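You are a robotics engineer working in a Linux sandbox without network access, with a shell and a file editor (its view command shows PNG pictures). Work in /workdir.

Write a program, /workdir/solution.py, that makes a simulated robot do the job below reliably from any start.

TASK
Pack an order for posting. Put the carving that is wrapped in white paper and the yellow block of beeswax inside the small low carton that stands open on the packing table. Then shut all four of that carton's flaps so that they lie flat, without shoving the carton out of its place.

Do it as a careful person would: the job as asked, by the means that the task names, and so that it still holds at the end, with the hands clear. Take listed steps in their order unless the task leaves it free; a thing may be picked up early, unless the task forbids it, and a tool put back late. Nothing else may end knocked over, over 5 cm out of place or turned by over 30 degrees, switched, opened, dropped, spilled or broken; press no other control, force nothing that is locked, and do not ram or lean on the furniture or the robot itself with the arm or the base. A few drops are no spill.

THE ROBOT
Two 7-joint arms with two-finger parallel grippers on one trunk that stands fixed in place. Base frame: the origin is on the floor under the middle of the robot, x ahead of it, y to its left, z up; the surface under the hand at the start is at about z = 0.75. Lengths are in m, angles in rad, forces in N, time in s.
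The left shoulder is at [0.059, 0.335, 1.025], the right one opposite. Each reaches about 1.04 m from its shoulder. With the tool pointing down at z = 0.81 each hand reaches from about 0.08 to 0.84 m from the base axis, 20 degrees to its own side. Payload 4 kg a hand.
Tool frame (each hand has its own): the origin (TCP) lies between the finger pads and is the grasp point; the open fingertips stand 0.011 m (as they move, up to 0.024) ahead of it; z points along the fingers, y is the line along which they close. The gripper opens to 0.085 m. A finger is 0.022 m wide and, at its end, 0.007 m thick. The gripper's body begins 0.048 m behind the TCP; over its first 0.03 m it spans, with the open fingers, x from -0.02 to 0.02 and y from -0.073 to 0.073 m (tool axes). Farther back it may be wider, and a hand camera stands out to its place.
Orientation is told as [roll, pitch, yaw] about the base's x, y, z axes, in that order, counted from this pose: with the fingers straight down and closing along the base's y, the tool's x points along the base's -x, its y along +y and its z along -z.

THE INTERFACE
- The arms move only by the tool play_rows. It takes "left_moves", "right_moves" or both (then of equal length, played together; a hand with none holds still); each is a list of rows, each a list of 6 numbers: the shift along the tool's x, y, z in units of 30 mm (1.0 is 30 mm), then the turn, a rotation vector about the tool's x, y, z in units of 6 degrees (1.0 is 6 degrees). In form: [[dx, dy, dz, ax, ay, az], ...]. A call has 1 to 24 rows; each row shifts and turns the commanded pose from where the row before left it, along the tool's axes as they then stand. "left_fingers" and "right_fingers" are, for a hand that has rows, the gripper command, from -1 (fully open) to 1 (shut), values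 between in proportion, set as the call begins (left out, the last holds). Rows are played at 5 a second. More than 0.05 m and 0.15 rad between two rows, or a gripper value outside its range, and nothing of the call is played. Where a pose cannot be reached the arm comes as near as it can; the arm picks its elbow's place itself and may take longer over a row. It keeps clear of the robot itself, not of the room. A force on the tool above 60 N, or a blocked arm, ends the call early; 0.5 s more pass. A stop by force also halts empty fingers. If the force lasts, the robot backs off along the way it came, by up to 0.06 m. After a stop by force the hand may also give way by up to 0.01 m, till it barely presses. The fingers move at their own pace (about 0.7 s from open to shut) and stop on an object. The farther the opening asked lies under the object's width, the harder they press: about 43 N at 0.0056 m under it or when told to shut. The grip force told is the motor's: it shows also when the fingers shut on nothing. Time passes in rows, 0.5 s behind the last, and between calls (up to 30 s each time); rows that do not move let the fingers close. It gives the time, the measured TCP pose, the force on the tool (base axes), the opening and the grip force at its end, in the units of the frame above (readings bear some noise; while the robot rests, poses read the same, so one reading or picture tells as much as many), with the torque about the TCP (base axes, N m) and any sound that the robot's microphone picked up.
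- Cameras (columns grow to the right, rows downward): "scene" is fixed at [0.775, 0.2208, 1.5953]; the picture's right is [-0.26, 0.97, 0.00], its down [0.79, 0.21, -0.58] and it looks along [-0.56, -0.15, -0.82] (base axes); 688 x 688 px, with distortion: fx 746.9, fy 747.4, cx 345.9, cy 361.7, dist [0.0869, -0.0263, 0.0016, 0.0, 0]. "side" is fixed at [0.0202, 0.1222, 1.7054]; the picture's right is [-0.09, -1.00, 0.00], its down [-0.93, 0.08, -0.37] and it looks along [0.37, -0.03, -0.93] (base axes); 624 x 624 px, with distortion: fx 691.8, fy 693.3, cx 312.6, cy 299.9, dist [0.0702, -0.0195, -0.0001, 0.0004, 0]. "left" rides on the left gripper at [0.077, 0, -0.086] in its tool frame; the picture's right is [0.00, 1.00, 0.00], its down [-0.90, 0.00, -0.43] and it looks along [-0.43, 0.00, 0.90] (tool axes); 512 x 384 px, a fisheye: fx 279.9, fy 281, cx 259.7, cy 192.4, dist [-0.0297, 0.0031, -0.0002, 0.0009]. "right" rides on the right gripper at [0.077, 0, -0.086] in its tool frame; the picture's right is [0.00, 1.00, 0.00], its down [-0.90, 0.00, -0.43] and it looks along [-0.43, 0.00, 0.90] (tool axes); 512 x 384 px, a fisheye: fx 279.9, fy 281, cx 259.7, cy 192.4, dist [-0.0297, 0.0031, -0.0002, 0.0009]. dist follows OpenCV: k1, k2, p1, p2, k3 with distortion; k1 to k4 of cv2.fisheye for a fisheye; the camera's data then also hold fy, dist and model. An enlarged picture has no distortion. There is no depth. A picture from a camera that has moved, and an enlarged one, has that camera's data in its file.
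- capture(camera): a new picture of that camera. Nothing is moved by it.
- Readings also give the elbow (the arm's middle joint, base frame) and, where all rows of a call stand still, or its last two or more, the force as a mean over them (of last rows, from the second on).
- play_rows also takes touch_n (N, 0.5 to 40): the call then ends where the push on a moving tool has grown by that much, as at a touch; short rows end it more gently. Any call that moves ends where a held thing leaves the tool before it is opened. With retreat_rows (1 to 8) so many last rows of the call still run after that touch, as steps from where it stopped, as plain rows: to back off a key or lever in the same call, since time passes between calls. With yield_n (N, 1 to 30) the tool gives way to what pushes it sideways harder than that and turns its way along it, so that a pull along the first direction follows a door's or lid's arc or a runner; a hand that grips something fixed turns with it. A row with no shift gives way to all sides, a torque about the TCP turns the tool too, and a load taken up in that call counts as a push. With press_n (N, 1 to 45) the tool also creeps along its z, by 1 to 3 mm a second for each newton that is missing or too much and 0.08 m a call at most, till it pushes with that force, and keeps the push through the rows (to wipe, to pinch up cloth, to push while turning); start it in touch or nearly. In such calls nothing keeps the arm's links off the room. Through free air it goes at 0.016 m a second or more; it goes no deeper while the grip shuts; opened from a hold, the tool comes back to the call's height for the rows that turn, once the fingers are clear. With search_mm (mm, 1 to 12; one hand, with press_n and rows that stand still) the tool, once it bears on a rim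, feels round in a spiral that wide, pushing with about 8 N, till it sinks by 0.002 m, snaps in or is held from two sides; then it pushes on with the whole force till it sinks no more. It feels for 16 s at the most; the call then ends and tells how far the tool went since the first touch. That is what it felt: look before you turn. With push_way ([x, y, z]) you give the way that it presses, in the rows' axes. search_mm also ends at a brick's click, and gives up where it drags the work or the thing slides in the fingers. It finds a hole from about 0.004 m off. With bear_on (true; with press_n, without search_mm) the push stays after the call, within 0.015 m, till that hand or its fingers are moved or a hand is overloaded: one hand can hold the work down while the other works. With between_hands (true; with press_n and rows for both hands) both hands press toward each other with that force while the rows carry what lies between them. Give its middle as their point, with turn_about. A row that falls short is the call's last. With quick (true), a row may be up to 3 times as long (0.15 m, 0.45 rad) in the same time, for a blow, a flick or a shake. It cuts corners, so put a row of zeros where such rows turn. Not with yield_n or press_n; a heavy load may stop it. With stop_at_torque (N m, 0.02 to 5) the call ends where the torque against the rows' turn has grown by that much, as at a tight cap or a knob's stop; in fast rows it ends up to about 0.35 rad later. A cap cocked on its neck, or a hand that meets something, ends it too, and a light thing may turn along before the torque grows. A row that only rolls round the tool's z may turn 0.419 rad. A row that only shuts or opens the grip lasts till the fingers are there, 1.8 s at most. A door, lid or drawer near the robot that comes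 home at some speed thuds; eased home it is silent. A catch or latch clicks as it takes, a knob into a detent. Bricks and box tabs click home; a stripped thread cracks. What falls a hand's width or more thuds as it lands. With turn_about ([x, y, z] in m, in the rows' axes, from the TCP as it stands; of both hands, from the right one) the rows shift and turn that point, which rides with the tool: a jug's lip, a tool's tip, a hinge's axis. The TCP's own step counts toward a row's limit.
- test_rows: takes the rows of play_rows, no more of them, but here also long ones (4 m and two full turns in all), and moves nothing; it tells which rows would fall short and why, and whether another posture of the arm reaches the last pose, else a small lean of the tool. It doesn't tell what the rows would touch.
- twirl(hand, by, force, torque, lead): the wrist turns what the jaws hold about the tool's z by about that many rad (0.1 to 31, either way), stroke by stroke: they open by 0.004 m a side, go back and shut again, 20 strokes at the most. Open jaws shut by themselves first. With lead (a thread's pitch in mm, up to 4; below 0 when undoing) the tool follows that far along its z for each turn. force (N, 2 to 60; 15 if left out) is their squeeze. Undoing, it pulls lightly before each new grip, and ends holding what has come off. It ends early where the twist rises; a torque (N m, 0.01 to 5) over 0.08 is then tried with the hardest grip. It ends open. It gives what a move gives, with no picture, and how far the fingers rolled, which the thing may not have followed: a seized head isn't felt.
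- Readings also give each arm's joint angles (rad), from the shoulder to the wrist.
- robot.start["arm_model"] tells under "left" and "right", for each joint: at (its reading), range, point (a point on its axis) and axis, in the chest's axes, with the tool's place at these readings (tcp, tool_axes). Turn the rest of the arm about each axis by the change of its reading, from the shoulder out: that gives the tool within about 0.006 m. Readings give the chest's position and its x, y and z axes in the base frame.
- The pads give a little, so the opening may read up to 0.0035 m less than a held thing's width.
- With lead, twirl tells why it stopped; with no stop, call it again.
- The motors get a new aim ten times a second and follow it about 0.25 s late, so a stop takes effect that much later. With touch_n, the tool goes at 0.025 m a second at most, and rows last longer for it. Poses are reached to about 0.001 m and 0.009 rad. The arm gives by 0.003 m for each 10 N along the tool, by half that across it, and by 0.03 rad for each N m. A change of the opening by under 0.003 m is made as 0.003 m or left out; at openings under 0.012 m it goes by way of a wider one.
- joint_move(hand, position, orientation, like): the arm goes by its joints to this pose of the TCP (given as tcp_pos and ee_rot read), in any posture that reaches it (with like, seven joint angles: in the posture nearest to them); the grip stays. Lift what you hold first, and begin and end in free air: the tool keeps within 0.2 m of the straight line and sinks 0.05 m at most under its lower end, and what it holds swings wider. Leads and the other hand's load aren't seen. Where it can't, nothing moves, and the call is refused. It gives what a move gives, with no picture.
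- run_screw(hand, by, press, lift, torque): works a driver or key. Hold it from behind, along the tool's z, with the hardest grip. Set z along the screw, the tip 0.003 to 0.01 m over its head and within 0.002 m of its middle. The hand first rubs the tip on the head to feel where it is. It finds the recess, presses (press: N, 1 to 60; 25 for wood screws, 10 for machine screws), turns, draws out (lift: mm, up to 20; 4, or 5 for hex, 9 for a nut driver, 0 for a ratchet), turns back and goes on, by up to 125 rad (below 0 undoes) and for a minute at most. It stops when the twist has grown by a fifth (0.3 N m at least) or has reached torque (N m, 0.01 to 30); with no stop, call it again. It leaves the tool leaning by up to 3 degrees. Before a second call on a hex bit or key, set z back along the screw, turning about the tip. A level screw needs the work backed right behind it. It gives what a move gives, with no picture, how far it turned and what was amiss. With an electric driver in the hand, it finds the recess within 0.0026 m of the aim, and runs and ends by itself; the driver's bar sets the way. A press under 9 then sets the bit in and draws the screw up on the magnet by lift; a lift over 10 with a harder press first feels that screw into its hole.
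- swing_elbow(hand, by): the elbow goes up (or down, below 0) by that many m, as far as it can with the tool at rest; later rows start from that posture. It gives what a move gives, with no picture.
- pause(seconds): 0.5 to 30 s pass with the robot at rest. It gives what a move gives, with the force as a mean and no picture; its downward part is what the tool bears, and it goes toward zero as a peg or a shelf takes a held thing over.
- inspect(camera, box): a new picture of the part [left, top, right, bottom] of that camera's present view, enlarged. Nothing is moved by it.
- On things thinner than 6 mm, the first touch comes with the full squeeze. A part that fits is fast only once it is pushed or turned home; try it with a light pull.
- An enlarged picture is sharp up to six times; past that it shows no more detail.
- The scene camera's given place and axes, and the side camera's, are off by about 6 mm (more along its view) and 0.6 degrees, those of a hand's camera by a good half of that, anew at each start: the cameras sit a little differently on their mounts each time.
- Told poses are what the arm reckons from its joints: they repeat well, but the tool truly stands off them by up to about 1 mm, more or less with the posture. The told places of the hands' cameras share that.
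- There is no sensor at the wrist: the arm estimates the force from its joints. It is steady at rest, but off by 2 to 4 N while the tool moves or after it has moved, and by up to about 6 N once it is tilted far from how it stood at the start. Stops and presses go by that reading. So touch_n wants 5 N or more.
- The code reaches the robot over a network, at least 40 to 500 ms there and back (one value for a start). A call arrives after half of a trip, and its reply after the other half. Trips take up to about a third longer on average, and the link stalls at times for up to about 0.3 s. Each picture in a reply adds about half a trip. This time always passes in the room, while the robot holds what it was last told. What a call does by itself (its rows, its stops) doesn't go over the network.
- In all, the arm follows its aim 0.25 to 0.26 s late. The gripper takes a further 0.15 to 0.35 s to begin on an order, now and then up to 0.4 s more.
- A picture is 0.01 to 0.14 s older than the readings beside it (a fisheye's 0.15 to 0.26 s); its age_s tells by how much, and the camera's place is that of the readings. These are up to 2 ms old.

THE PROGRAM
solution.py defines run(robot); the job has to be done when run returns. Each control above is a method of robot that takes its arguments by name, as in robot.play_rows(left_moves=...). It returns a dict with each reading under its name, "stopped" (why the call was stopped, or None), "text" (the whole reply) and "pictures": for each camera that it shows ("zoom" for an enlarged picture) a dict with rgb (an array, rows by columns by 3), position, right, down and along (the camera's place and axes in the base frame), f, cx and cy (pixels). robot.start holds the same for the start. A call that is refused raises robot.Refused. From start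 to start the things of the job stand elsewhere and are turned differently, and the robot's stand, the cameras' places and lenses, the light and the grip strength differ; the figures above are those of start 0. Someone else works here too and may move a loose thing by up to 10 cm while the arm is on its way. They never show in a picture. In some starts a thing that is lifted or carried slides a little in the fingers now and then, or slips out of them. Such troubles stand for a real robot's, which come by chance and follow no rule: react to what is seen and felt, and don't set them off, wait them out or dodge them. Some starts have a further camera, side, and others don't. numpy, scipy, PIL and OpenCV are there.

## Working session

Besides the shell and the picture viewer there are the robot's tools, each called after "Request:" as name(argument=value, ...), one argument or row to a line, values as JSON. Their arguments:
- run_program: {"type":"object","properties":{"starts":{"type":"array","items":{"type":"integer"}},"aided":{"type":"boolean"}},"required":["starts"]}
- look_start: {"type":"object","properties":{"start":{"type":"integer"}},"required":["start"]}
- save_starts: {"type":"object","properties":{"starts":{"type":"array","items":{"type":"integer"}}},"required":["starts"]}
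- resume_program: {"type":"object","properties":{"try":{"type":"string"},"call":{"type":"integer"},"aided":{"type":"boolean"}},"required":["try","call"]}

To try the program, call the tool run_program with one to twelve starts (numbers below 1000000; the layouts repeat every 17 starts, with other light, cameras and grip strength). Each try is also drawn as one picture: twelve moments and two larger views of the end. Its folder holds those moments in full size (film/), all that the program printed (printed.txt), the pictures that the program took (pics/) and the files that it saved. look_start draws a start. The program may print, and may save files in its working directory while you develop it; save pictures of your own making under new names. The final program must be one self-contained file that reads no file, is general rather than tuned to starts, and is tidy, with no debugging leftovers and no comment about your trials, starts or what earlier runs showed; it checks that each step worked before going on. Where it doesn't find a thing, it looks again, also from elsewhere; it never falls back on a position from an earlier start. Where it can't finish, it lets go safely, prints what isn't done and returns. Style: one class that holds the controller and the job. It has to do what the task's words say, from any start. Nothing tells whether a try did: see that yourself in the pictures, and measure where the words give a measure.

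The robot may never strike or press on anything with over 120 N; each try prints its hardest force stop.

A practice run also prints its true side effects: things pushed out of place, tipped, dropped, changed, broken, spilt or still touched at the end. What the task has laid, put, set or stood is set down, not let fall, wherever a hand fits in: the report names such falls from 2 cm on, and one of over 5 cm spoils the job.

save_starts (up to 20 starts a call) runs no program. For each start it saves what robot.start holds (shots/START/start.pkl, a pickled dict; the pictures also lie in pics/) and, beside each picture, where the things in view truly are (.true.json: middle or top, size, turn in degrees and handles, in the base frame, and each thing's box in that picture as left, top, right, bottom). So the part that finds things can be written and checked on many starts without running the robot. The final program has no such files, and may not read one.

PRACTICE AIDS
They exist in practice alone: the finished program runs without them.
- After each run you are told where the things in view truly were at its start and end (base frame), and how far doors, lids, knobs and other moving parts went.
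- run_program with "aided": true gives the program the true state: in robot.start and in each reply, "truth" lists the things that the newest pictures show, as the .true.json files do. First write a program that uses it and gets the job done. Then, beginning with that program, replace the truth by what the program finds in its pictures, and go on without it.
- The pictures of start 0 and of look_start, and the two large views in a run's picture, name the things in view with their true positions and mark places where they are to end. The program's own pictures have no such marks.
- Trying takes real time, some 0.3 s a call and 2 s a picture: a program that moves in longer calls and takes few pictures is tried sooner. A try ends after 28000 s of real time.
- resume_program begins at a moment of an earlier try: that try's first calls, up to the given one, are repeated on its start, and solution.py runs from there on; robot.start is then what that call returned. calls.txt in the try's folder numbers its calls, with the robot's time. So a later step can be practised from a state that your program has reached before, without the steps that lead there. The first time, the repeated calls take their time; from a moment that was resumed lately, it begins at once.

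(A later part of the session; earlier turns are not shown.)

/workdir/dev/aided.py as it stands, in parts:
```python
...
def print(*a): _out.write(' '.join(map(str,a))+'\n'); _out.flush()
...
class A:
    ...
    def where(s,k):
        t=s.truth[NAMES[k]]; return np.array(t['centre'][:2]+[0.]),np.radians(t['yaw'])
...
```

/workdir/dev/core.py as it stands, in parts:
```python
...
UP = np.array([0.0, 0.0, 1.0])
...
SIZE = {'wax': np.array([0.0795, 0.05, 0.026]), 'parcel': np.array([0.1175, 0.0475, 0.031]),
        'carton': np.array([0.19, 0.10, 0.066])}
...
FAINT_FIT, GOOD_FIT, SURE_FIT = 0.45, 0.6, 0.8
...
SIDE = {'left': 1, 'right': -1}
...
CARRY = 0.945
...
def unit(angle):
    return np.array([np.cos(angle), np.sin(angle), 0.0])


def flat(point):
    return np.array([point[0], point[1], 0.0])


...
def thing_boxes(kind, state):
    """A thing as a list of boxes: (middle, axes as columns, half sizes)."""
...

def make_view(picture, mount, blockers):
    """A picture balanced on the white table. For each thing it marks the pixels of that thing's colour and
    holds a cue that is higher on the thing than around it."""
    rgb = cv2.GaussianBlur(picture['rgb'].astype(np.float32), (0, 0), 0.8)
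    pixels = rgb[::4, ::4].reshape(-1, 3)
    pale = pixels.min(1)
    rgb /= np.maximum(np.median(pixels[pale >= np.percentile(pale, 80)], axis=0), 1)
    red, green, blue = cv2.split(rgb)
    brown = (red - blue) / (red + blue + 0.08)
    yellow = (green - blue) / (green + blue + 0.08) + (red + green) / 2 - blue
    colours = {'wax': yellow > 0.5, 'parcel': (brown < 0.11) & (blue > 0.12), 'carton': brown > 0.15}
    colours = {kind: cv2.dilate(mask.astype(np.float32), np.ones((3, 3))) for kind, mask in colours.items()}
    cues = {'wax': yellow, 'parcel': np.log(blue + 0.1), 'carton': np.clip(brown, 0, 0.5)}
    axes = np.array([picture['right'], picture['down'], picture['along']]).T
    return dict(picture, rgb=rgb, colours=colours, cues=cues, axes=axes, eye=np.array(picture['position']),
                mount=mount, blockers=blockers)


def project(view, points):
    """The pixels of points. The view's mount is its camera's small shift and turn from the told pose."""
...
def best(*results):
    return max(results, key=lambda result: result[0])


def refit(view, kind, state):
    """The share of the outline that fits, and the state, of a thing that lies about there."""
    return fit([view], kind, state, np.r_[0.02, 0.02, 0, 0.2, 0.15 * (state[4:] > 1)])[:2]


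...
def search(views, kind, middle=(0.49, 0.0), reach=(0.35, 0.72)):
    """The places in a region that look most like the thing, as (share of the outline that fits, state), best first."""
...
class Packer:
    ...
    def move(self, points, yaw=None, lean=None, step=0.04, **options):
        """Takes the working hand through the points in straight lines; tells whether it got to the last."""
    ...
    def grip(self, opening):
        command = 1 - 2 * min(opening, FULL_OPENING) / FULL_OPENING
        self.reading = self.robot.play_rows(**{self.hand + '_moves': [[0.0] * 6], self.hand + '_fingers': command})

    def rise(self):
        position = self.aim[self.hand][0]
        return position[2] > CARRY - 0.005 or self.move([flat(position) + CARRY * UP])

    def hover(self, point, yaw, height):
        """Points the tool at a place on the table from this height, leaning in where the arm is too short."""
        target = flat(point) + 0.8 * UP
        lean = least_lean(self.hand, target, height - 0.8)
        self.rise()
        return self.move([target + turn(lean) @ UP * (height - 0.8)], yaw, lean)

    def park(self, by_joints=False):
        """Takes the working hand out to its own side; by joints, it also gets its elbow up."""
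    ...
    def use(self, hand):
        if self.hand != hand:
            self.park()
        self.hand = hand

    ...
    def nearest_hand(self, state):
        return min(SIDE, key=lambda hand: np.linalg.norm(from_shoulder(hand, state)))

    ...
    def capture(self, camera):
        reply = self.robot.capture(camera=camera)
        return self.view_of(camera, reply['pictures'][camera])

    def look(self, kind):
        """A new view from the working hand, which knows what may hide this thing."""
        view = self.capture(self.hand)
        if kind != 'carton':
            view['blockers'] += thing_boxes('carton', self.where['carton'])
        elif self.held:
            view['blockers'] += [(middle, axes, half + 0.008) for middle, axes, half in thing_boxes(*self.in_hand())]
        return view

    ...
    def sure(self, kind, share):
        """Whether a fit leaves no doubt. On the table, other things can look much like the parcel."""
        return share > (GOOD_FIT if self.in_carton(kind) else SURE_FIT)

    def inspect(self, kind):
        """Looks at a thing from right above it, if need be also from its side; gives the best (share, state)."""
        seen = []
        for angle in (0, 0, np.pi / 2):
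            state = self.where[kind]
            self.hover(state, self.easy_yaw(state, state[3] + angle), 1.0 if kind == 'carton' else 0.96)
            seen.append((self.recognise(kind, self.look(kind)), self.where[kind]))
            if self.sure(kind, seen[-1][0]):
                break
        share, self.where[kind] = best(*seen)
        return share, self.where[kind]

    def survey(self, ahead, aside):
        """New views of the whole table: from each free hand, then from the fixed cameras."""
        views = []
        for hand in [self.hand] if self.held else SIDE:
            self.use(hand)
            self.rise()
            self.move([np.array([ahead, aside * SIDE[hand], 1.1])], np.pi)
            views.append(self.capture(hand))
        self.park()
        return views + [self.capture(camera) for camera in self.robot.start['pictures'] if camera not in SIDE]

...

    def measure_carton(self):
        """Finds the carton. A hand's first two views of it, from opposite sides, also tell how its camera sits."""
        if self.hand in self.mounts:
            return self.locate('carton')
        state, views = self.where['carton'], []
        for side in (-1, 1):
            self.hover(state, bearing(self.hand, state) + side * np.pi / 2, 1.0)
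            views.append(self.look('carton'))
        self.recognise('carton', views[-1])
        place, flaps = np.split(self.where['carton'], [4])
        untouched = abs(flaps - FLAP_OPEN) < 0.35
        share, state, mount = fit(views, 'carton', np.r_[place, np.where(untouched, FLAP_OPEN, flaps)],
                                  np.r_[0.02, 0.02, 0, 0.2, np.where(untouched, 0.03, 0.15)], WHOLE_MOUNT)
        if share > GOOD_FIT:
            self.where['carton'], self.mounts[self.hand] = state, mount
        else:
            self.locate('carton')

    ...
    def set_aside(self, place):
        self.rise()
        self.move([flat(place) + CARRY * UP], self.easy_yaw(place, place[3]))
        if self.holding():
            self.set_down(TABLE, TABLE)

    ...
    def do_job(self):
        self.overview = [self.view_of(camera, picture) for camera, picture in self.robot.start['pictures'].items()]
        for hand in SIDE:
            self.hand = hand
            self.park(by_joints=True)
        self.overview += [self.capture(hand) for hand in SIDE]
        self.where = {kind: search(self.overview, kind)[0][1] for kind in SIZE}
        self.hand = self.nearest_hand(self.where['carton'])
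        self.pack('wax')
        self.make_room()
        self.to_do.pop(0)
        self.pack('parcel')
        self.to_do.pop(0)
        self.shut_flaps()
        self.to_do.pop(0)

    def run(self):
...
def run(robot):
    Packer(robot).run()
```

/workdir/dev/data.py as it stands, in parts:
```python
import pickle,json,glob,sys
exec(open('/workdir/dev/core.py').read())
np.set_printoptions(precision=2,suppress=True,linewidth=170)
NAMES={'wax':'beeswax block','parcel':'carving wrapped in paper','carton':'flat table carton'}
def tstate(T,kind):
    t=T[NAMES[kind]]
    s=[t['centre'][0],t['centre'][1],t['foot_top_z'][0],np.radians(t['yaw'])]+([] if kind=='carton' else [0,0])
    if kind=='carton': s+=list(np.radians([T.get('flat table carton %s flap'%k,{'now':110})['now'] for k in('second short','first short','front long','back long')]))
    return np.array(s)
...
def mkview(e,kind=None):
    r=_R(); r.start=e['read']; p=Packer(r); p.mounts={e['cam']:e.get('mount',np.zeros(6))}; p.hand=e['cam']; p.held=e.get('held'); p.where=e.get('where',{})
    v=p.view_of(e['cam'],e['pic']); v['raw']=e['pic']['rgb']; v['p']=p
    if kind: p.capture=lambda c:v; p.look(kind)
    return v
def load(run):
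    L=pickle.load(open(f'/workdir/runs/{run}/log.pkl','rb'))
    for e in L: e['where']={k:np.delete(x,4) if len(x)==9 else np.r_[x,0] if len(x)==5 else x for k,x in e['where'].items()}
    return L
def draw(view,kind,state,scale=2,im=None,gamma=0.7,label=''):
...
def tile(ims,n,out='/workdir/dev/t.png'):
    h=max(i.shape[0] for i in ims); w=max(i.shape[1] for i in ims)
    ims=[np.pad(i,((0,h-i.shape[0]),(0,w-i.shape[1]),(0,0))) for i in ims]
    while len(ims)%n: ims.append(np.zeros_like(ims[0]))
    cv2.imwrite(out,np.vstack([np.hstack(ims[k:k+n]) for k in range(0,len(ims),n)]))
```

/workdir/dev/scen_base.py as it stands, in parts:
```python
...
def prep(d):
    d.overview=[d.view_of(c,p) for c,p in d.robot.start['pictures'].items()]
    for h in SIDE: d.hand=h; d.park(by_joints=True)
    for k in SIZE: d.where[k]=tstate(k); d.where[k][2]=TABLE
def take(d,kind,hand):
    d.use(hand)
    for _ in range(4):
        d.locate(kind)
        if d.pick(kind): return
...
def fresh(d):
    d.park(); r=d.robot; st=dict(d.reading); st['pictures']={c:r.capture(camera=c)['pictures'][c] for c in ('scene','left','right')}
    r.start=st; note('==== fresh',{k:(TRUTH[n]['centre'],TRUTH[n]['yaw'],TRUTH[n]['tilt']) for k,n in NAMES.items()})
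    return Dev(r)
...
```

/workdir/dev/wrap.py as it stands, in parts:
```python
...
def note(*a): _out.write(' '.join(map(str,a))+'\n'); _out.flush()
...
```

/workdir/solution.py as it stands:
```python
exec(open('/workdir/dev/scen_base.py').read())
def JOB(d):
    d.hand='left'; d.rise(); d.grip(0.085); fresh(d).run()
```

```bash
cd /workdir; grep -v "measure_carton\|locate \[" runs/023_start153/notes.txt | cut -c1-190 | sed -n 1,75p
```

```text
==== fresh {'wax': ([0.52, 0.367, 0.762], 38.0, 0), 'parcel': ([0.299, -0.065, 0.766], 88.0, 0), 'carton': ([0.425, 0.07, 0.783], -3.0, 0)}
 13  67.1   recognise ['carton'] left -> 0.8128757476806641 #6 share 0.80 err [-2.8 -4.2  0. ] 0.1 tilt 0 flaps [111. 110. 109. 111.] true [110. 110. 110. 110.]
 15  72.8   recognise ['wax'] left -> 0.8181818127632141 #7 share 0.82 err [ 0.4 -1.2  0. ] -0.1 tilt 0
 15  72.8   choose_grasp ['wax'] left -> (np.float64(0.0), np.float64(3.803875555905152)) 
 18  80.0   MOVE short [0.52, 0.366, 0.84] [ 0.5  1.2 30.1] stopped in row 3 (left hand): the force  [0.2, -1.3, -1.1] 
 18  80.0  pick ['wax'] left -> False None w 0.0745 q [-0.255, 0.572, -0.255, 1.712, 0.175, 0.873, -0.731]
 21  84.1    recognise ['carton'] left -> 0.8703125715255737 #8 share 0.87 err [ 0.6 -1.   0. ] 0.1 tilt 0 flaps [106. 114. 110. 110.] true [110. 110. 110. 110.]
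 23  87.1   recognise ['wax'] left -> 0.8484848737716675 #9 share 0.83 err [ 0.1 -1.3  0. ] -0.0 tilt 0
 23  87.1   choose_grasp ['wax'] left -> (np.float64(0.0), np.float64(0.6631772978457219)) 
 26  98.3   MOVE short [0.52, 0.366, 0.84] [ 0.5  0.1 29.9] stopped in row 3 (left hand): the force  [-2.2, -1.5, 2.5] 
 26  98.3  pick ['wax'] left -> False None w 0.0745 q [-0.667, 0.782, -0.976, 1.7, 0.726, 1.058, 1.93]
 29 104.3    recognise ['carton'] left -> 0.8916395902633667 #10 share 0.89 err [ 0.6 -1.1  0. ] 0.0 tilt 0 flaps [107. 114. 110. 111.] true [110. 110. 110. 110.]
 31 107.4   recognise ['wax'] left -> 0.8333333134651184 #11 share 0.83 err [ 0.3 -1.1  0. ] 0.3 tilt 0
 31 107.4   choose_grasp ['wax'] left -> None 
 37 125.8    MOVE short [0.47, 0.392, 0.945] [-2.3  0.4 -5.1] None [0.8, -1.3, -2.3] ([-0.031, 0.356, 0.168, 1.789, -0.072, 1.002, -2.014], [])
 37 125.8   drag ['wax'] left -> None to [0.474, 0.384] now [0.468, 0.392]
 37 125.8  pick ['wax'] left -> False None w 0.0 q [-0.031, 0.356, 0.168, 1.789, -0.072, 1.002, -2.014]
 40 131.4    recognise ['carton'] left -> 0.871016800403595 #12 share 0.87 err [ 1.2 -1.2  0. ] 0.1 tilt 0 flaps [107. 113. 110. 111.] true [110. 110. 110. 110.]
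 42 134.8   recognise ['wax'] left -> 1.0 #13 share 0.89 err [ 0.8 -2.3  0. ] -0.4 tilt 0
 42 134.8   choose_grasp ['wax'] left -> (np.float64(0.0), np.float64(3.8151457004360907)) 
 46 143.3   recognise ['wax'] left -> 0.8030303120613098 #14 share 0.80 err [-0.3 -2.2  0. ] -0.7 tilt 0
 49 151.2  pick ['wax'] left -> True ('wax', np.float64(0.0), np.float64(0.026000000000000023)) w 0.0502 q [-0.248, 0.372, -0.161, 1.747, 0.072, 1.025, -0.607]
 51 155.8   measure_grip [] left -> None #15 held [-2.8 25.2] err [ 0.1 -0.6  1.6] 0.2 tilt 0 carton 0.77 err [ 1.  -1.1  0. ] 0.1 tilt 0 flaps [107. 113. 110. 111.] true [110. 110. 110. 110
 55 167.1   set_down [] left -> None 
 55 167.1  put_in ['wax'] left -> None 
 57 168.2   recognise ['wax'] left -> 0.8714979887008667 #16 share 0.87 err [ 0.6 -1.2 -1. ] -0.2 tilt 0
 66 184.3    recognise ['wax'] left -> 0.8653846383094788 #17 share 0.87 err [ 0.8 -1.7 -1. ] -0.4 tilt 0
 66 184.3  make_room [] left -> None [65.2 39.9]
 71 200.3   recognise ['carton'] right -> 0.8581974506378174 #19 share 0.76 err [ 3.1 -1.3  0. ] 0.1 tilt 0 flaps [107. 111. 110. 111.] true [110. 110. 110. 110.]
 73 204.7   recognise ['parcel'] right -> 0.6511628031730652 #20 share 0.64 err [ 292.4 -365.8    0. ] 5.6 tilt 0
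 75 206.5   recognise ['parcel'] right -> 0.6162790656089783 #21 share 0.60 err [ 292.5 -366.2    0. ] 5.6 tilt 0
 77 210.4   recognise ['parcel'] right -> 0.4767441749572754 #22 share 0.50 err [ 298.2 -357.7    0. ] 0.4 tilt 0
 87 228.0   recognise ['parcel'] right -> 0.5813953280448914 #26 share 0.58 err [ 292.3 -365.4    0. ] 5.9 tilt 0
 89 229.7   recognise ['parcel'] right -> 0.5930232405662537 #27 share 0.59 err [ 292.3 -365.5    0. ] 5.8 tilt 0
 91 233.7   recognise ['parcel'] right -> 0.4883720874786377 #28 share 0.49 err [ 298.7 -357.7    0. ] 0.5 tilt 0
 93 237.6   recognise ['parcel'] right -> 0.6976743936538696 #29 share 0.70 err [ 292.2 -367.4    0. ] 5.3 tilt 0
 95 239.3   recognise ['parcel'] right -> 0.6860465407371521 #30 share 0.69 err [ 292.1 -366.2    0. ] 5.6 tilt 0
 97 243.2   recognise ['parcel'] right -> 0.4883720874786377 #31 share 0.50 err [ 298.4 -357.9    0. ] 1.2 tilt 0
 97 243.2   choose_grasp ['parcel'] right -> (np.float64(0.0), np.float64(1.6289045637523056)) 
101 253.7   recognise ['parcel'] right -> 0.0 #32 share 0.57 err [ 262.2 -330.9    0. ] 87.6 tilt 0
101 253.7  pick ['parcel'] right -> False None w 0.0726 q [-0.08, 0.749, 0.197, 1.454, -0.168, 0.955, -1.185]
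104 259.6    recognise ['carton'] right -> 0.8618072271347046 #33 share 0.86 err [ 0.3 -0.7  0. ] -0.0 tilt 0 flaps [107. 113. 110. 110.] true [110. 110. 110. 110.]
106 263.8   recognise ['parcel'] right -> 0.0 #34 share 0.62 err [ 297.9 -357.     0. ] -1.4 tilt 0
108 267.7   recognise ['parcel'] right -> 0.604651153087616 #35 share 0.60 err [ 292.  -365.5    0. ] 5.9 tilt 0
110 271.9   recognise ['parcel'] right -> 0.5116279125213623 #36 share 0.52 err [ 298.5 -357.6    0. ] 0.6 tilt 0
120 289.6   recognise ['parcel'] right -> 0.604651153087616 #40 share 0.62 err [ 292.4 -365.1    0. ] 5.8 tilt 0
122 291.3   recognise ['parcel'] right -> 0.6162790656089783 #41 share 0.63 err [ 292.3 -366.3    0. ] 5.7 tilt 0
124 295.2   recognise ['parcel'] right -> 0.5348837375640869 #42 share 0.55 err [ 298.7 -357.7    0. ] 0.1 tilt 0
126 299.2   recognise ['parcel'] right -> 0.6744186282157898 #43 share 0.67 err [ 292.5 -367.3    0. ] 4.9 tilt 0
128 301.1   recognise ['parcel'] right -> 0.6279069781303406 #44 share 0.63 err [ 292.4 -366.5    0. ] 5.7 tilt 0
130 305.0   recognise ['parcel'] right -> 0.48554447293281555 #45 share 0.49 err [ 298.1 -357.9    0. ] 0.6 tilt 0
130 305.0   choose_grasp ['parcel'] right -> (np.float64(0.0), np.float64(1.620879425860031)) 
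134 315.1   recognise ['parcel'] right -> 0.0 #46 share 0.58 err [ 262.4 -330.     0. ] 87.0 tilt 0
134 315.1  pick ['parcel'] right -> False None w 0.0726 q [-0.089, 0.75, 0.183, 1.452, -0.157, 0.956, -1.204]
137 321.0    recognise ['carton'] right -> 0.8638675808906555 #47 share 0.87 err [ 0.2 -1.3  0. ] -0.0 tilt 0 flaps [106. 113. 110. 110.] true [110. 110. 110. 110.]
139 325.1   recognise ['parcel'] right -> 0.0 #48 share 0.62 err [ 298.  -356.1    0. ] -1.3 tilt 0
141 329.0   recognise ['parcel'] right -> 0.6021364331245422 #49 share 0.59 err [ 292.3 -365.6    0. ] 5.8 tilt 0
143 333.2   recognise ['parcel'] right -> 0.44803839921951294 #50 share 0.16 err [ 292.3 -365.6    0. ] 5.8 tilt 0
153 350.8   recognise ['parcel'] right -> 0.604651153087616 #54 share 0.60 err [ 292.3 -365.5    0. ] 5.8 tilt 0
155 352.5   recognise ['parcel'] right -> 0.6279069781303406 #55 share 0.63 err [ 292.3 -365.8    0. ] 5.7 tilt 0
157 356.5   recognise ['parcel'] right -> 0.5285463333129883 #56 share 0.53 err [ 298.5 -357.7    0. ] 0.1 tilt 0
159 360.5   recognise ['parcel'] right -> 0.6860465407371521 #57 share 0.69 err [ 292.3 -367.4    0. ] 4.9 tilt 0
161 362.2   recognise ['parcel'] right -> 0.6744186282157898 #58 share 0.67 err [ 292.  -366.6    0. ] 5.7 tilt 0
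163 366.1   recognise ['parcel'] right -> 0.4883720874786377 #59 share 0.49 err [ 298.6 -357.9    0. ] 0.7 tilt 0
163 366.1   choose_grasp ['parcel'] right -> (np.float64(0.0), np.float64(1.6217778605670687)) 
167 376.2   recognise ['parcel'] right -> 0.0 #60 share 0.57 err [ 262.  -330.8    0. ] 87.4 tilt 0
167 376.2  pick ['parcel'] right -> False None w 0.0726 q [-0.101, 0.745, 0.159, 1.454, -0.134, 0.951, -1.223]
170 382.1    recognise ['carton'] right -> 0.8660323619842529 #61 share 0.86 err [ 0.1 -1.3  0. ] -0.0 tilt 0 flaps [107. 113. 110. 110.] true [110. 110. 110. 110.]
172 386.3   recognise ['parcel'] right -> 0.0 #62 share 0.63 err [ 298.2 -356.2    0. ] -1.2 tilt 0
174 390.2   recognise ['parcel'] right -> 0.5930232405662537 #63 share 0.59 err [ 292.3 -365.4    0. ] 5.8 tilt 0
176 394.4   recognise ['parcel'] right -> 0.4883720874786377 #64 share 0.49 err [ 298.5 -357.8    0. ] 0.6 tilt 0
186 412.1   recognise ['parcel'] right -> 0.604651153087616 #68 share 0.60 err [ 292.6 -365.     0. ] 5.9 tilt 0
188 413.8   recognise ['parcel'] right -> 0.6279069781303406 #69 share 0.63 err [ 292.2 -365.6    0. ] 5.6 tilt 0
190 417.8   recognise ['parcel'] right -> 0.5232558250427246 #70 share 0.52 err [ 298.4 -357.6    0. ] 0.2 tilt 0
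192 421.6   recognise ['parcel'] right -> 0.6860465407371521 #71 share 0.67 err [ 292.1 -367.3    0. ] 5.2 tilt 0
```

```bash
cd /workdir; python3 - <<'E'
exec(open('dev/data.py').read())
L=load('023_start153')
print([(i,e['tag'],e['cam']) for i,e in enumerate(L[:32])])
ims=[]
for i in (23,24,25,29):
    v=mkview(L[i]); st=tstate(L[i]['truth'],'parcel') if i!=29 else L[30]['where']['parcel']
    im=draw(v,'parcel',st,scale=1,label=f'#{i}')
    ims.append(cv2.resize(im,None,fx=480/im.shape[0],fy=480/im.shape[0]))
tile(ims,2)
V=[mkview(L[i]) for i in (23,24,25)]
for sh,st in search(V,'parcel'): print(round(sh,2),st)
print([refit(v,'parcel',tstate(L[23]['truth'],'parcel'))[0] for v in V])
E
```

```text
[(0, 'start', 'scene'), (1, 'start', 'left'), (2, 'start', 'right'), (3, 'start', 'left'), (4, 'start', 'right'), (5, 'measure_carton', 'left'), (6, 'measure_carton', 'left'), (7, 'locate_wax', 'left'), (8, 'locate_carton', 'left'), (9, 'locate_wax', 'left'), (10, 'locate_carton', 'left'), (11, 'locate_wax', 'left'), (12, 'locate_carton', 'left'), (13, 'locate_wax', 'left'), (14, 'pick_wax', 'left'), (15, 'put_in_wax', 'left'), (16, 'locate_wax', 'left'), (17, 'locate_wax', 'left'), (18, 'measure_carton', 'right'), (19, 'measure_carton', 'right'), (20, 'locate_parcel', 'right'), (21, 'locate_parcel', 'right'), (22, 'locate_parcel', 'right'), (23, 'locate_parcel', 'left'), (24, 'locate_parcel', 'right'), (25, 'locate_parcel', 'scene'), (26, 'locate_parcel', 'right'), (27, 'locate_parcel', 'right'), (28, 'locate_parcel', 'right'), (29, 'locate_parcel', 'right'), (30, 'locate_parcel', 'right'), (31, 'locate_parcel', 'right')]
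0.66 [ 0.59 -0.42  0.75  1.64  0.    0.  ]
0.65 [ 0.59 -0.44  0.75  1.63  0.    0.  ]
0.44 [ 0.28 -0.58  0.75  0.    0.    0.  ]
0.46 [0.26 0.21 0.75 1.97 0.   0.  ]
[0.41860464215278625, 0.7451810836791992, 0.39615410566329956]
```

View /workdir/dev/t.png

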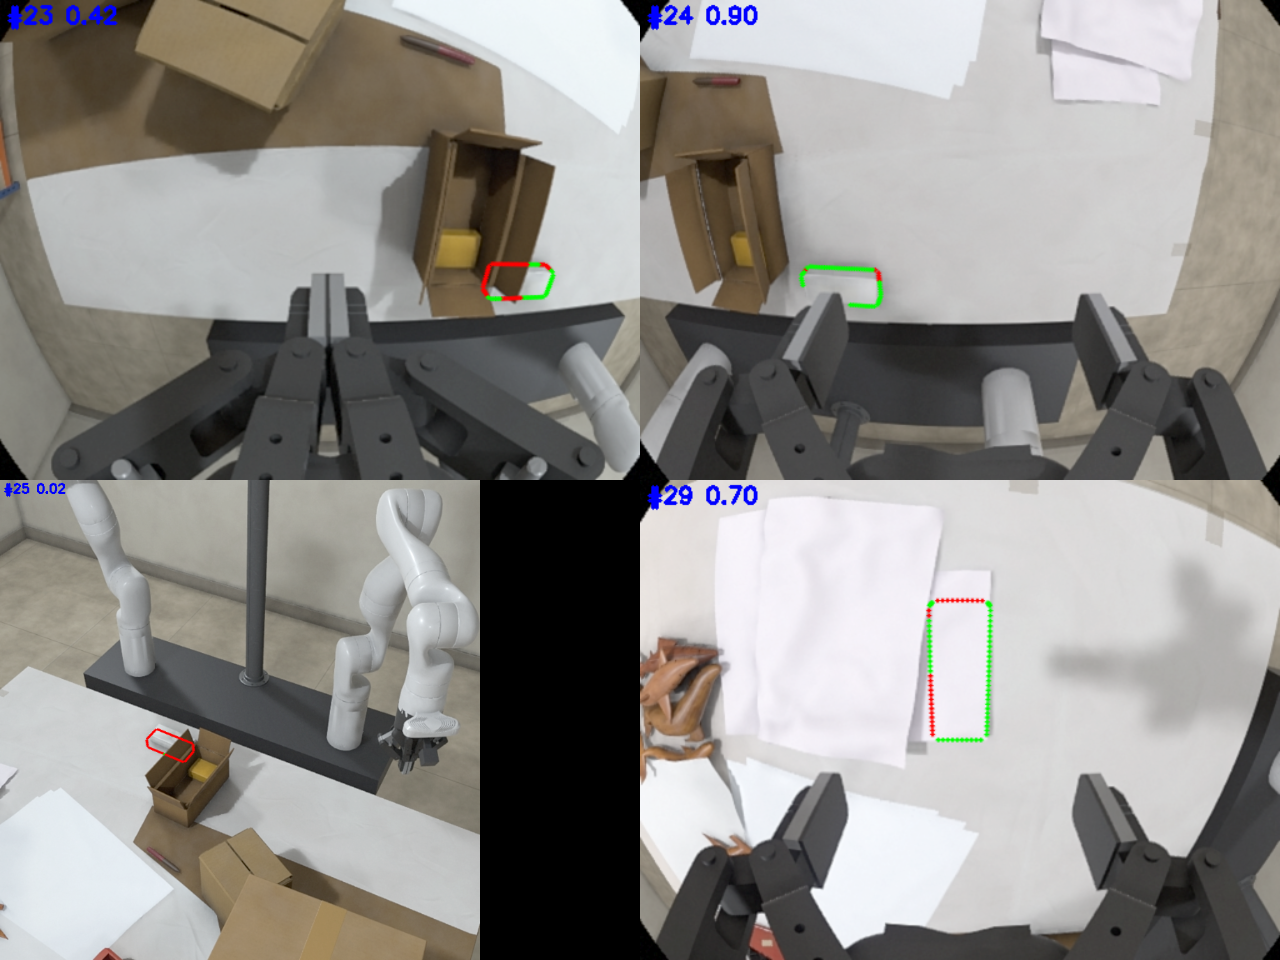

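```bash
cd /workdir; python3 - <<'E'
import glob,re,numpy as np
tr=[];fa=[]
for f in sorted(glob.glob('runs/0*/notes.txt')):
    if int(f[5:8])<12: continue
    for l in open(f):
        m=re.search(r"recognise \['parcel'\] \w+ -> ([\d.]+) #(\d+) share ([\d.]+) err \[(.*?)\] (\S+) tilt (\d+)",l)
        if m and float(m[1])>0:
            e=np.array(m[4].split(),float); (tr if np.hypot(*e[:2])<8 else fa).append((round(float(m[1]),2),f[5:-10],m[2],int(m[6])))
print(len(tr),sorted(tr)[:25]); print(len(fa),sorted(fa)[::-1][:12])
E
python3 - <<'E'
exec(open('/workdir/dev/data.py').read().replace("dev/core.py').read())","dev/core.py').read().replace('for _ in range(4):\\n        k, i','for _ in range(8):\\n        k, i'))"))
L=load('023_start153')
V=[mkview(L[i]) for i in (23,24,25)]
for v in V: v['blockers']+=thing_boxes('carton',L[23]['where']['carton'])
for sh,st in search(V,'parcel'): print(round(sh,2),st)
E
```

```text
155 [(0.69, '017_start8', '22', 168), (0.7, '022_start119', '25', 13), (0.8, '013_start46', '24', 0), (0.83, '017_start4', '18', 0), (0.84, '012_start21', '18', 0), (0.84, '019_start16', '56', 0), (0.85, '013_start38', '27', 0), (0.85, '018_start16', '50', 0), (0.85, '019_start16', '36', 0), (0.85, '019_start16', '40', 0), (0.85, '019_start16', '44', 0), (0.85, '019_start16', '52', 0), (0.85, '022_start120', '18', 0), (0.86, '013_start24', '27', 0), (0.86, '014_start41', '28', 0), (0.86, '015_start41', '22', 0), (0.86, '017_start9', '24', 0), (0.86, '018_start14', '20', 0), (0.86, '018_start16', '26', 0), (0.86, '018_start16', '30', 0), (0.86, '018_start16', '34', 0), (0.86, '018_start16', '38', 0), (0.86, '018_start16', '46', 0), (0.86, '018_start16', '54', 0), (0.86, '019_start16', '20', 0)]
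211 [(0.73, '018_start14', '23', 12), (0.73, '017_start7', '18', 14), (0.71, '023_start153', '99', 0), (0.71, '023_start153', '85', 0), (0.7, '023_start153', '29', 0), (0.7, '023_start153', '125', 0), (0.7, '018_start10', '78', 47), (0.7, '018_start10', '138', 47), (0.69, '023_start153', '77', 0), (0.69, '023_start153', '71', 0), (0.69, '023_start153', '57', 0), (0.69, '023_start153', '30', 0)]
0.75 [ 0.29 -0.06  0.75  1.51  0.    0.  ]
0.51 [0.47 0.18 0.75 1.6  0.   0.  ]
0.66 [ 0.59 -0.42  0.75  1.64  0.    0.  ]
0.65 [ 0.59 -0.44  0.75  1.63  0.    0.  ]
0.44 [ 0.28 -0.58  0.75  0.    0.    0.  ]
0.53 [0.27 0.21 0.75 1.53 0.   0.  ]
0.46 [ 0.44  0.15  0.75 -0.05  0.    0.  ]
0.37 [ 0.42  0.21  0.75 -0.1   0.    0.  ]
```

```bash
cd /workdir; python3 - <<'E'
import json,glob,numpy as np
for s in range(17):
    T={}
    for f in glob.glob(f'shots/{s}/pics/*.true.json'):
        j=json.load(open(f)); j=j if isinstance(j,list) else j.get('things',j)
        for t in j: T[t['name']]=t
    print(s,[(n,t['centre'][:2],t['size'],t['foot_top_z'][1]) for n,t in T.items() if 'foot_top_z' in t and t['foot_top_z'][1]>0.895])
E
```

```text
0 []
1 []
2 []
3 []
4 []
5 []
6 []
7 []
8 []
9 []
10 []
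11 []
12 []
13 []
14 []
15 []
16 []
```

View /workdir/start0/pics/000_side.png

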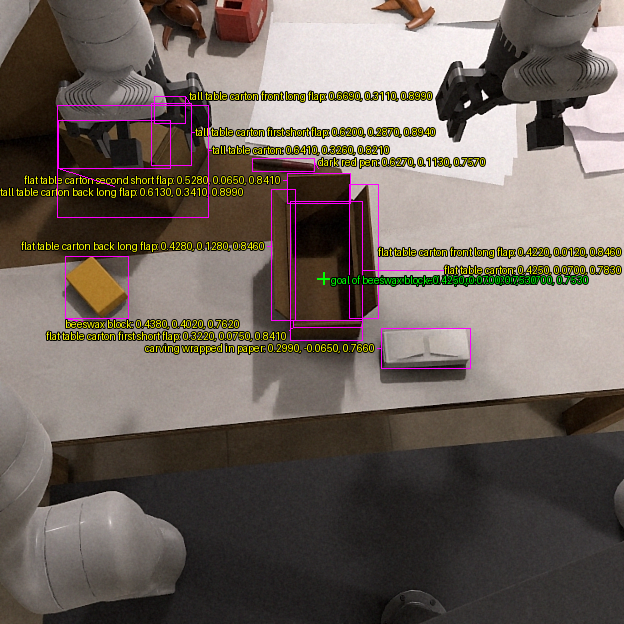

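```bash
cd /workdir; python3 - <<'E'
exec(open('dev/data.py').read())
L=load('022_start153')
ims=[]
for i in range(5):
    e=L[i]; print(i,e['cam'],e['pic']['position'])
for i in (0,1,3):
    v=mkview(L[i]); im=v['raw'][:,:,::-1].copy()
    for x in np.arange(0.5,1.01,0.1):
        for y in np.arange(0.2,0.81,0.1):
            p=project(v,np.array([x,y,0.75])); cv2.circle(im,tuple(int(a) for a in p),2,(0,0,255),-1)
            if abs(x-0.7)<.01 or abs(y-.5)<.01: cv2.putText(im,f'{x:.1f},{y:.1f}',tuple(int(a) for a in p),0,0.3,(255,255,0))
    ims.append(im)
tile(ims,3)
E
```

```text
0 scene [1.32 0.67 2.01]
1 right [ 0.29 -0.05  1.15]
2 left [0.37 0.31 1.17]
3 side [ 0.07 -0.03  1.7 ]
4 left [0.49 0.59 1.19]
```

View /workdir/dev/t.png

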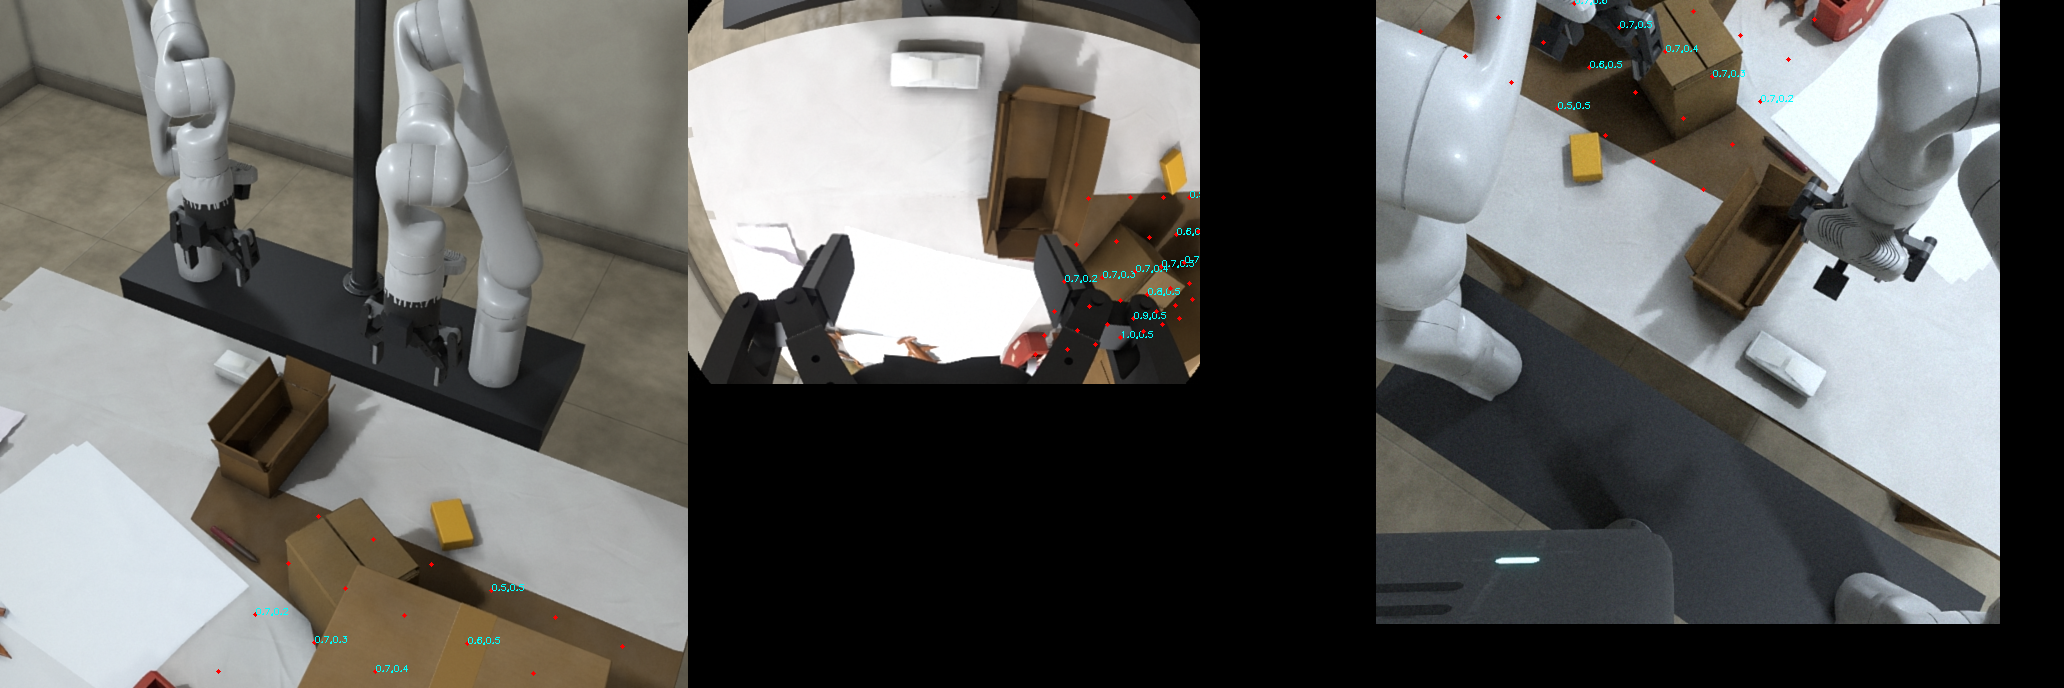

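```bash
cd /workdir; python3 - <<'E'
exec(open('dev/data.py').read())
L=load('022_start153')
ims=[]
for i in (2,4):
    v=mkview(L[i]); im=cv2.resize(((v['raw'][:,:,::-1]/255.)**0.7*255).astype(np.uint8),None,fx=1.5,fy=1.5)
    for x in np.arange(0.5,1.01,0.1):
        for y in np.arange(0.2,0.91,0.1):
            p=project(v,np.array([x,y,0.75]))*1.5; cv2.circle(im,tuple(int(a) for a in p),2,(0,0,255),-1)
            if abs(x-0.7)<.01 or abs(y-.5)<.01: cv2.putText(im,f'{x:.1f},{y:.1f}',tuple(int(a) for a in p),0,0.35,(255,255,0))
    ims.append(im)
tile(ims,2)
E
```

```text
(no output)
```

View /workdir/dev/t.png

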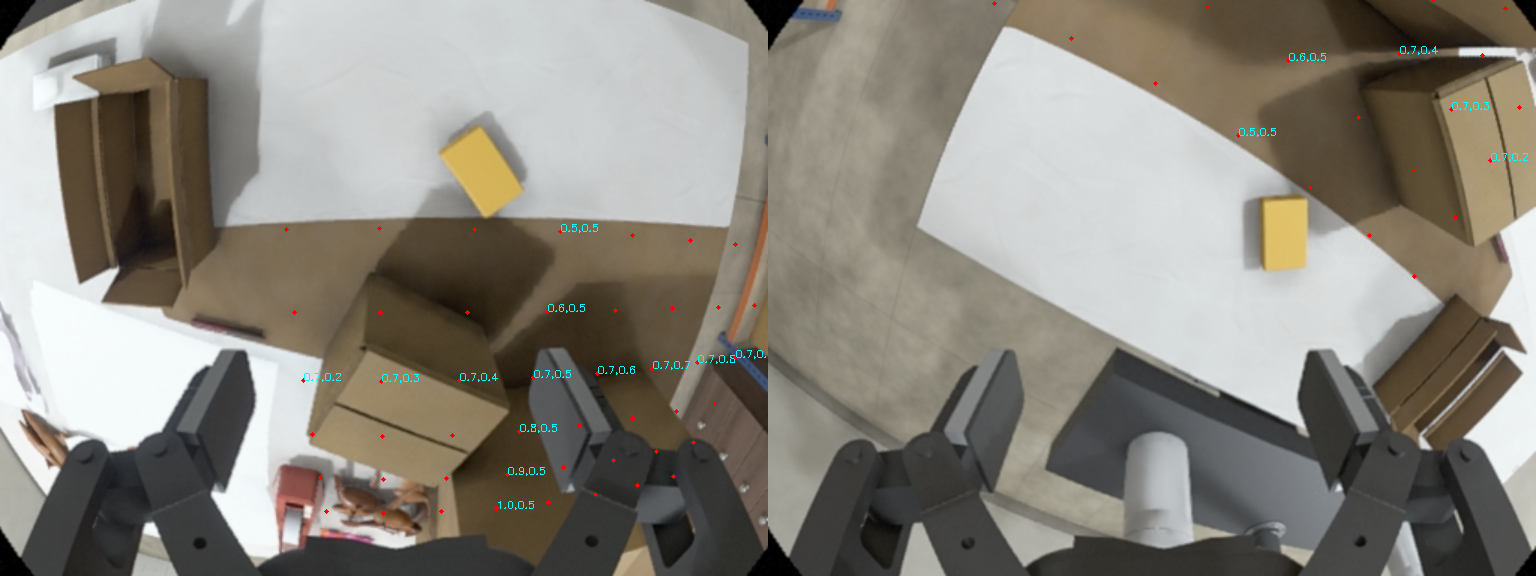

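```bash
cd /workdir; python3 - <<'E'
s=open('dev/core.py').read()
def rep(a,b):
    global s
    assert s.count(a)==1,a
    s=s.replace(a,b)
rep('''    for _ in range(4):
        k, i, j''','''    for _ in range(6):
        k, i, j''')
rep('''    def hover(self, point, yaw, height):''','''    def hover(self, point, yaw, height, **options):''')
rep('''(height - 0.8)], yaw, lean)''','''(height - 0.8)], yaw, lean, **options)''')
rep('''    def look(self, kind):
        """A new view from the working hand, which knows what may hide this thing."""
        view = self.capture(self.hand)
''','''    def look(self, kind, camera=None):
        """A new view, from the working hand or from another camera, which knows what may hide this thing."""
        view = self.capture(camera or self.hand)
''')
rep('''    def inspect(self, kind):''','''    def inspect(self, kind, **options):''')
rep('''1.0 if kind == 'carton' else 0.96)''','''1.0 if kind == 'carton' else 0.96, **options)''')
a=s.index('    def survey(self'); b=s.index('    def measure_carton(self):')
s=s[:a]+'''    def survey(self, kind, ahead, aside):
        """Searches new views of the whole table, from each free hand and from the fixed cameras, for a thing."""
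        views = []
        for hand in [self.hand] if self.held else SIDE:
            self.use(hand)
            self.rise()
            self.move([np.array([ahead, aside * SIDE[hand], 1.1])], np.pi)
            views.append(self.look(kind))
        self.park()
        views += [self.look(kind, camera) for camera in self.robot.start['pictures'] if camera not in SIDE]
        return [state for _, state in search(views, kind)]

    def locate(self, kind):
        """Finds a thing from close by. If it is not surely there, searches the table from several places."""
        hand, seen = self.hand, [self.inspect(kind)]
        if self.sure(kind, seen[0][0]):
            return
        for ahead, aside in ((0.5, 0.25), (0.4, 0.1), (0.55, 0.4)):
            places = [state for state in self.survey(kind, ahead, aside)
                      if all(np.linalg.norm(state[:2] - old[:2]) > 0.04 for _, old in seen[1:])]
            for self.where[kind] in places[:2]:
                self.use(hand if self.held else self.nearest_hand(self.where[kind]))
                seen.append(self.inspect(kind, touch_n=15))
                if self.sure(kind, seen[-1][0]):
                    return self.use(hand)
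        self.use(hand)
        share, self.where[kind] = best(*seen)
        if share < GOOD_FIT:
            raise RuntimeError(f'the {kind} was not found')

'''+s[b:]
rep('''        self.where = {kind: search(self.overview, kind)[0][1] for kind in SIZE}
''','''        self.where['carton'] = search(self.overview, 'carton')[0][1]
        for view in self.overview:
            view['blockers'] += thing_boxes('carton', self.where['carton'])
        self.where.update({kind: search(self.overview, kind)[0][1] for kind in ('wax', 'parcel')})
''')
open('dev/core.py','w').write(s)
E
awk 'length>120' dev/core.py
cat > /tmp/init.py <<'E'
exec(open('/workdir/dev/data.py').read())
import os
from multiprocessing import Pool
def one(run):
    L=[e for e in load(run)[:7] if e['tag']=='start']
    if len(L)<5: return run,'skip'
    T={}
    for e in L: T.update(e['truth'])
    out=[]
    for blk in (0,1):
        V=[mkview(e) for e in L]
        c=search(V,'carton')[0][1]
        if blk:
            for v in V: v['blockers']+=thing_boxes('carton',c)
        for k in (['carton'] if not blk else [])+['wax','parcel']:
            if NAMES[k] not in T: out.append('?'); continue
            r=search(V,k); d=[np.linalg.norm(s[:2]-tstate(T,k)[:2]) for _,s in r]
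            out.append(f'{k[0]}{d[0]*1000:.0f}/{r[0][0]:.2f}')
        out.append('|')
    return run,' '.join(out)
runs=[os.path.basename(os.path.dirname(f)) for f in sorted(glob.glob('/workdir/runs/*/log.pkl')) if int(os.path.basename(os.path.dirname(f))[:3]) in (10,11,12,13,14,15,16,22)]
with Pool(4) as p:
    for r in p.imap(one,runs): print(*r)
E
nproc; time python3 /tmp/init.py
```

```text
2
011_start14 c6/0.99 w6/1.00 p15/0.78 | w6/1.00 p15/0.78 |
011_start16 c2/0.94 w3/1.00 p12/1.00 | w3/1.00 p12/1.00 |
011_start21 c17/0.98 w2/1.00 p4/0.64 | w2/1.00 p4/0.64 |
011_start22 c19/0.99 w17/1.00 p5/0.64 | w17/1.00 p5/0.64 |
011_start23 c10/0.98 w10/0.98 p6/0.91 | w10/0.98 p6/0.91 |
011_start29 c8/0.99 w19/1.00 p1/0.93 | w19/1.00 p1/0.93 |
012_start21 c17/0.98 w2/1.00 p5/0.66 | w2/1.00 p5/0.66 |
013_start24 skip
013_start38 skip
013_start46 skip
014_start26 c14/0.99 w19/1.00 p4/1.00 | w19/1.00 p4/1.00 |
014_start31 c477/1.00 w91/1.00 p14/0.82 | w91/1.00 p14/0.82 |
014_start33 c12/0.97 w5/1.00 p14/0.91 | w5/1.00 p14/0.91 |
014_start41 skip
015_start27 c9/1.00 w439/1.00 p3/0.97 | w439/1.00 p3/0.97 |
015_start31 c0/1.00 w395/1.00 p14/0.82 | w395/1.00 p14/0.82 |
015_start33 c8/0.97 w5/1.00 p14/0.96 | w5/1.00 p14/0.96 |
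015_start41 c4/1.00 w16/1.00 p2/0.94 | w16/1.00 p2/0.94 |
016_start17 c4/0.91 w14/0.94 p5/1.00 | w14/0.94 p5/1.00 |
016_start18 c10/1.00 w20/1.00 p10/0.82 | w20/1.00 p10/0.82 |
016_start19 c7/0.98 w7/1.00 p20/0.84 | w7/1.00 p20/0.84 |
016_start20 c11/1.00 w7/1.00 p3/1.00 | w7/1.00 p3/1.00 |
016_start30 c17/1.00 w8/0.98 p2/0.99 | w8/0.98 p2/0.99 |
016_start32 c8/1.00 w6/1.00 p6/1.00 | w6/1.00 p6/1.00 |
022_start102 c8/0.91 w6/0.98 p3/1.00 | w6/0.98 p3/1.00 |
022_start119 c5/0.96 w2/1.00 p1/1.00 | w2/1.00 p1/1.00 |
022_start120 c4/0.96 w7/1.00 p5/0.95 | w7/1.00 p5/0.95 |
022_start136 c7/0.92 w7/1.00 p6/1.00 | w7/1.00 p6/1.00 |
022_start153 c3/0.88 w9/0.99 p5/1.00 | w9/0.99 p5/1.00 |
real	2m2.545s
user	3m55.101s
sys	0m0.963s
```

```bash
cd /workdir; python3 - <<'E'
s=open('dev/core.py').read()
s=s.replace('''                    return self.use(hand)
''','''                    self.use(hand)
                    return
''')
open('dev/core.py','w').write(s)
E
cat > dev/scen_tall.py <<'E'
exec(open('/workdir/dev/scen_base.py').read())
def JOB(d):
    prep(d); t=TRUTH['tall table carton']; c=np.r_[t['centre'][:2],0]; a=np.radians(t['yaw']); w=flat(d.where['wax'])
    faces=[(unit(a+k*np.pi/2),t['size'][k%2]/2,a+k*np.pi/2) for k in range(4)]
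    n,h,ang=max(faces,key=lambda f:f[0]@(w-c)-f[1])
    note('tall',c,np.degrees(a),'normal',np.degrees(ang))
    take(d,'wax','left'); p=c+n*(h+0.095)
    d.set_aside(np.r_[p,ang+np.pi/2]); d.grip(0)
    s=p+n*0.045; d.move([s+CARRY*UP],ang+np.pi); d.move([s+0.785*UP],touch_n=10); d.move([c+n*(h+0.008+0.05+0.011)+0.785*UP],step=0.005); d.move([s+0.785*UP]); d.rise(); d.grip(0.085)
    e=fresh(d); e.shut_flaps=lambda:None
    pk=e.pack; e.pack=lambda k:pk(k) if k=='wax' else None; e.make_room=lambda:None
    e.run()
E
cp dev/scen_tall.py solution.py
```

```text
(no output)
```

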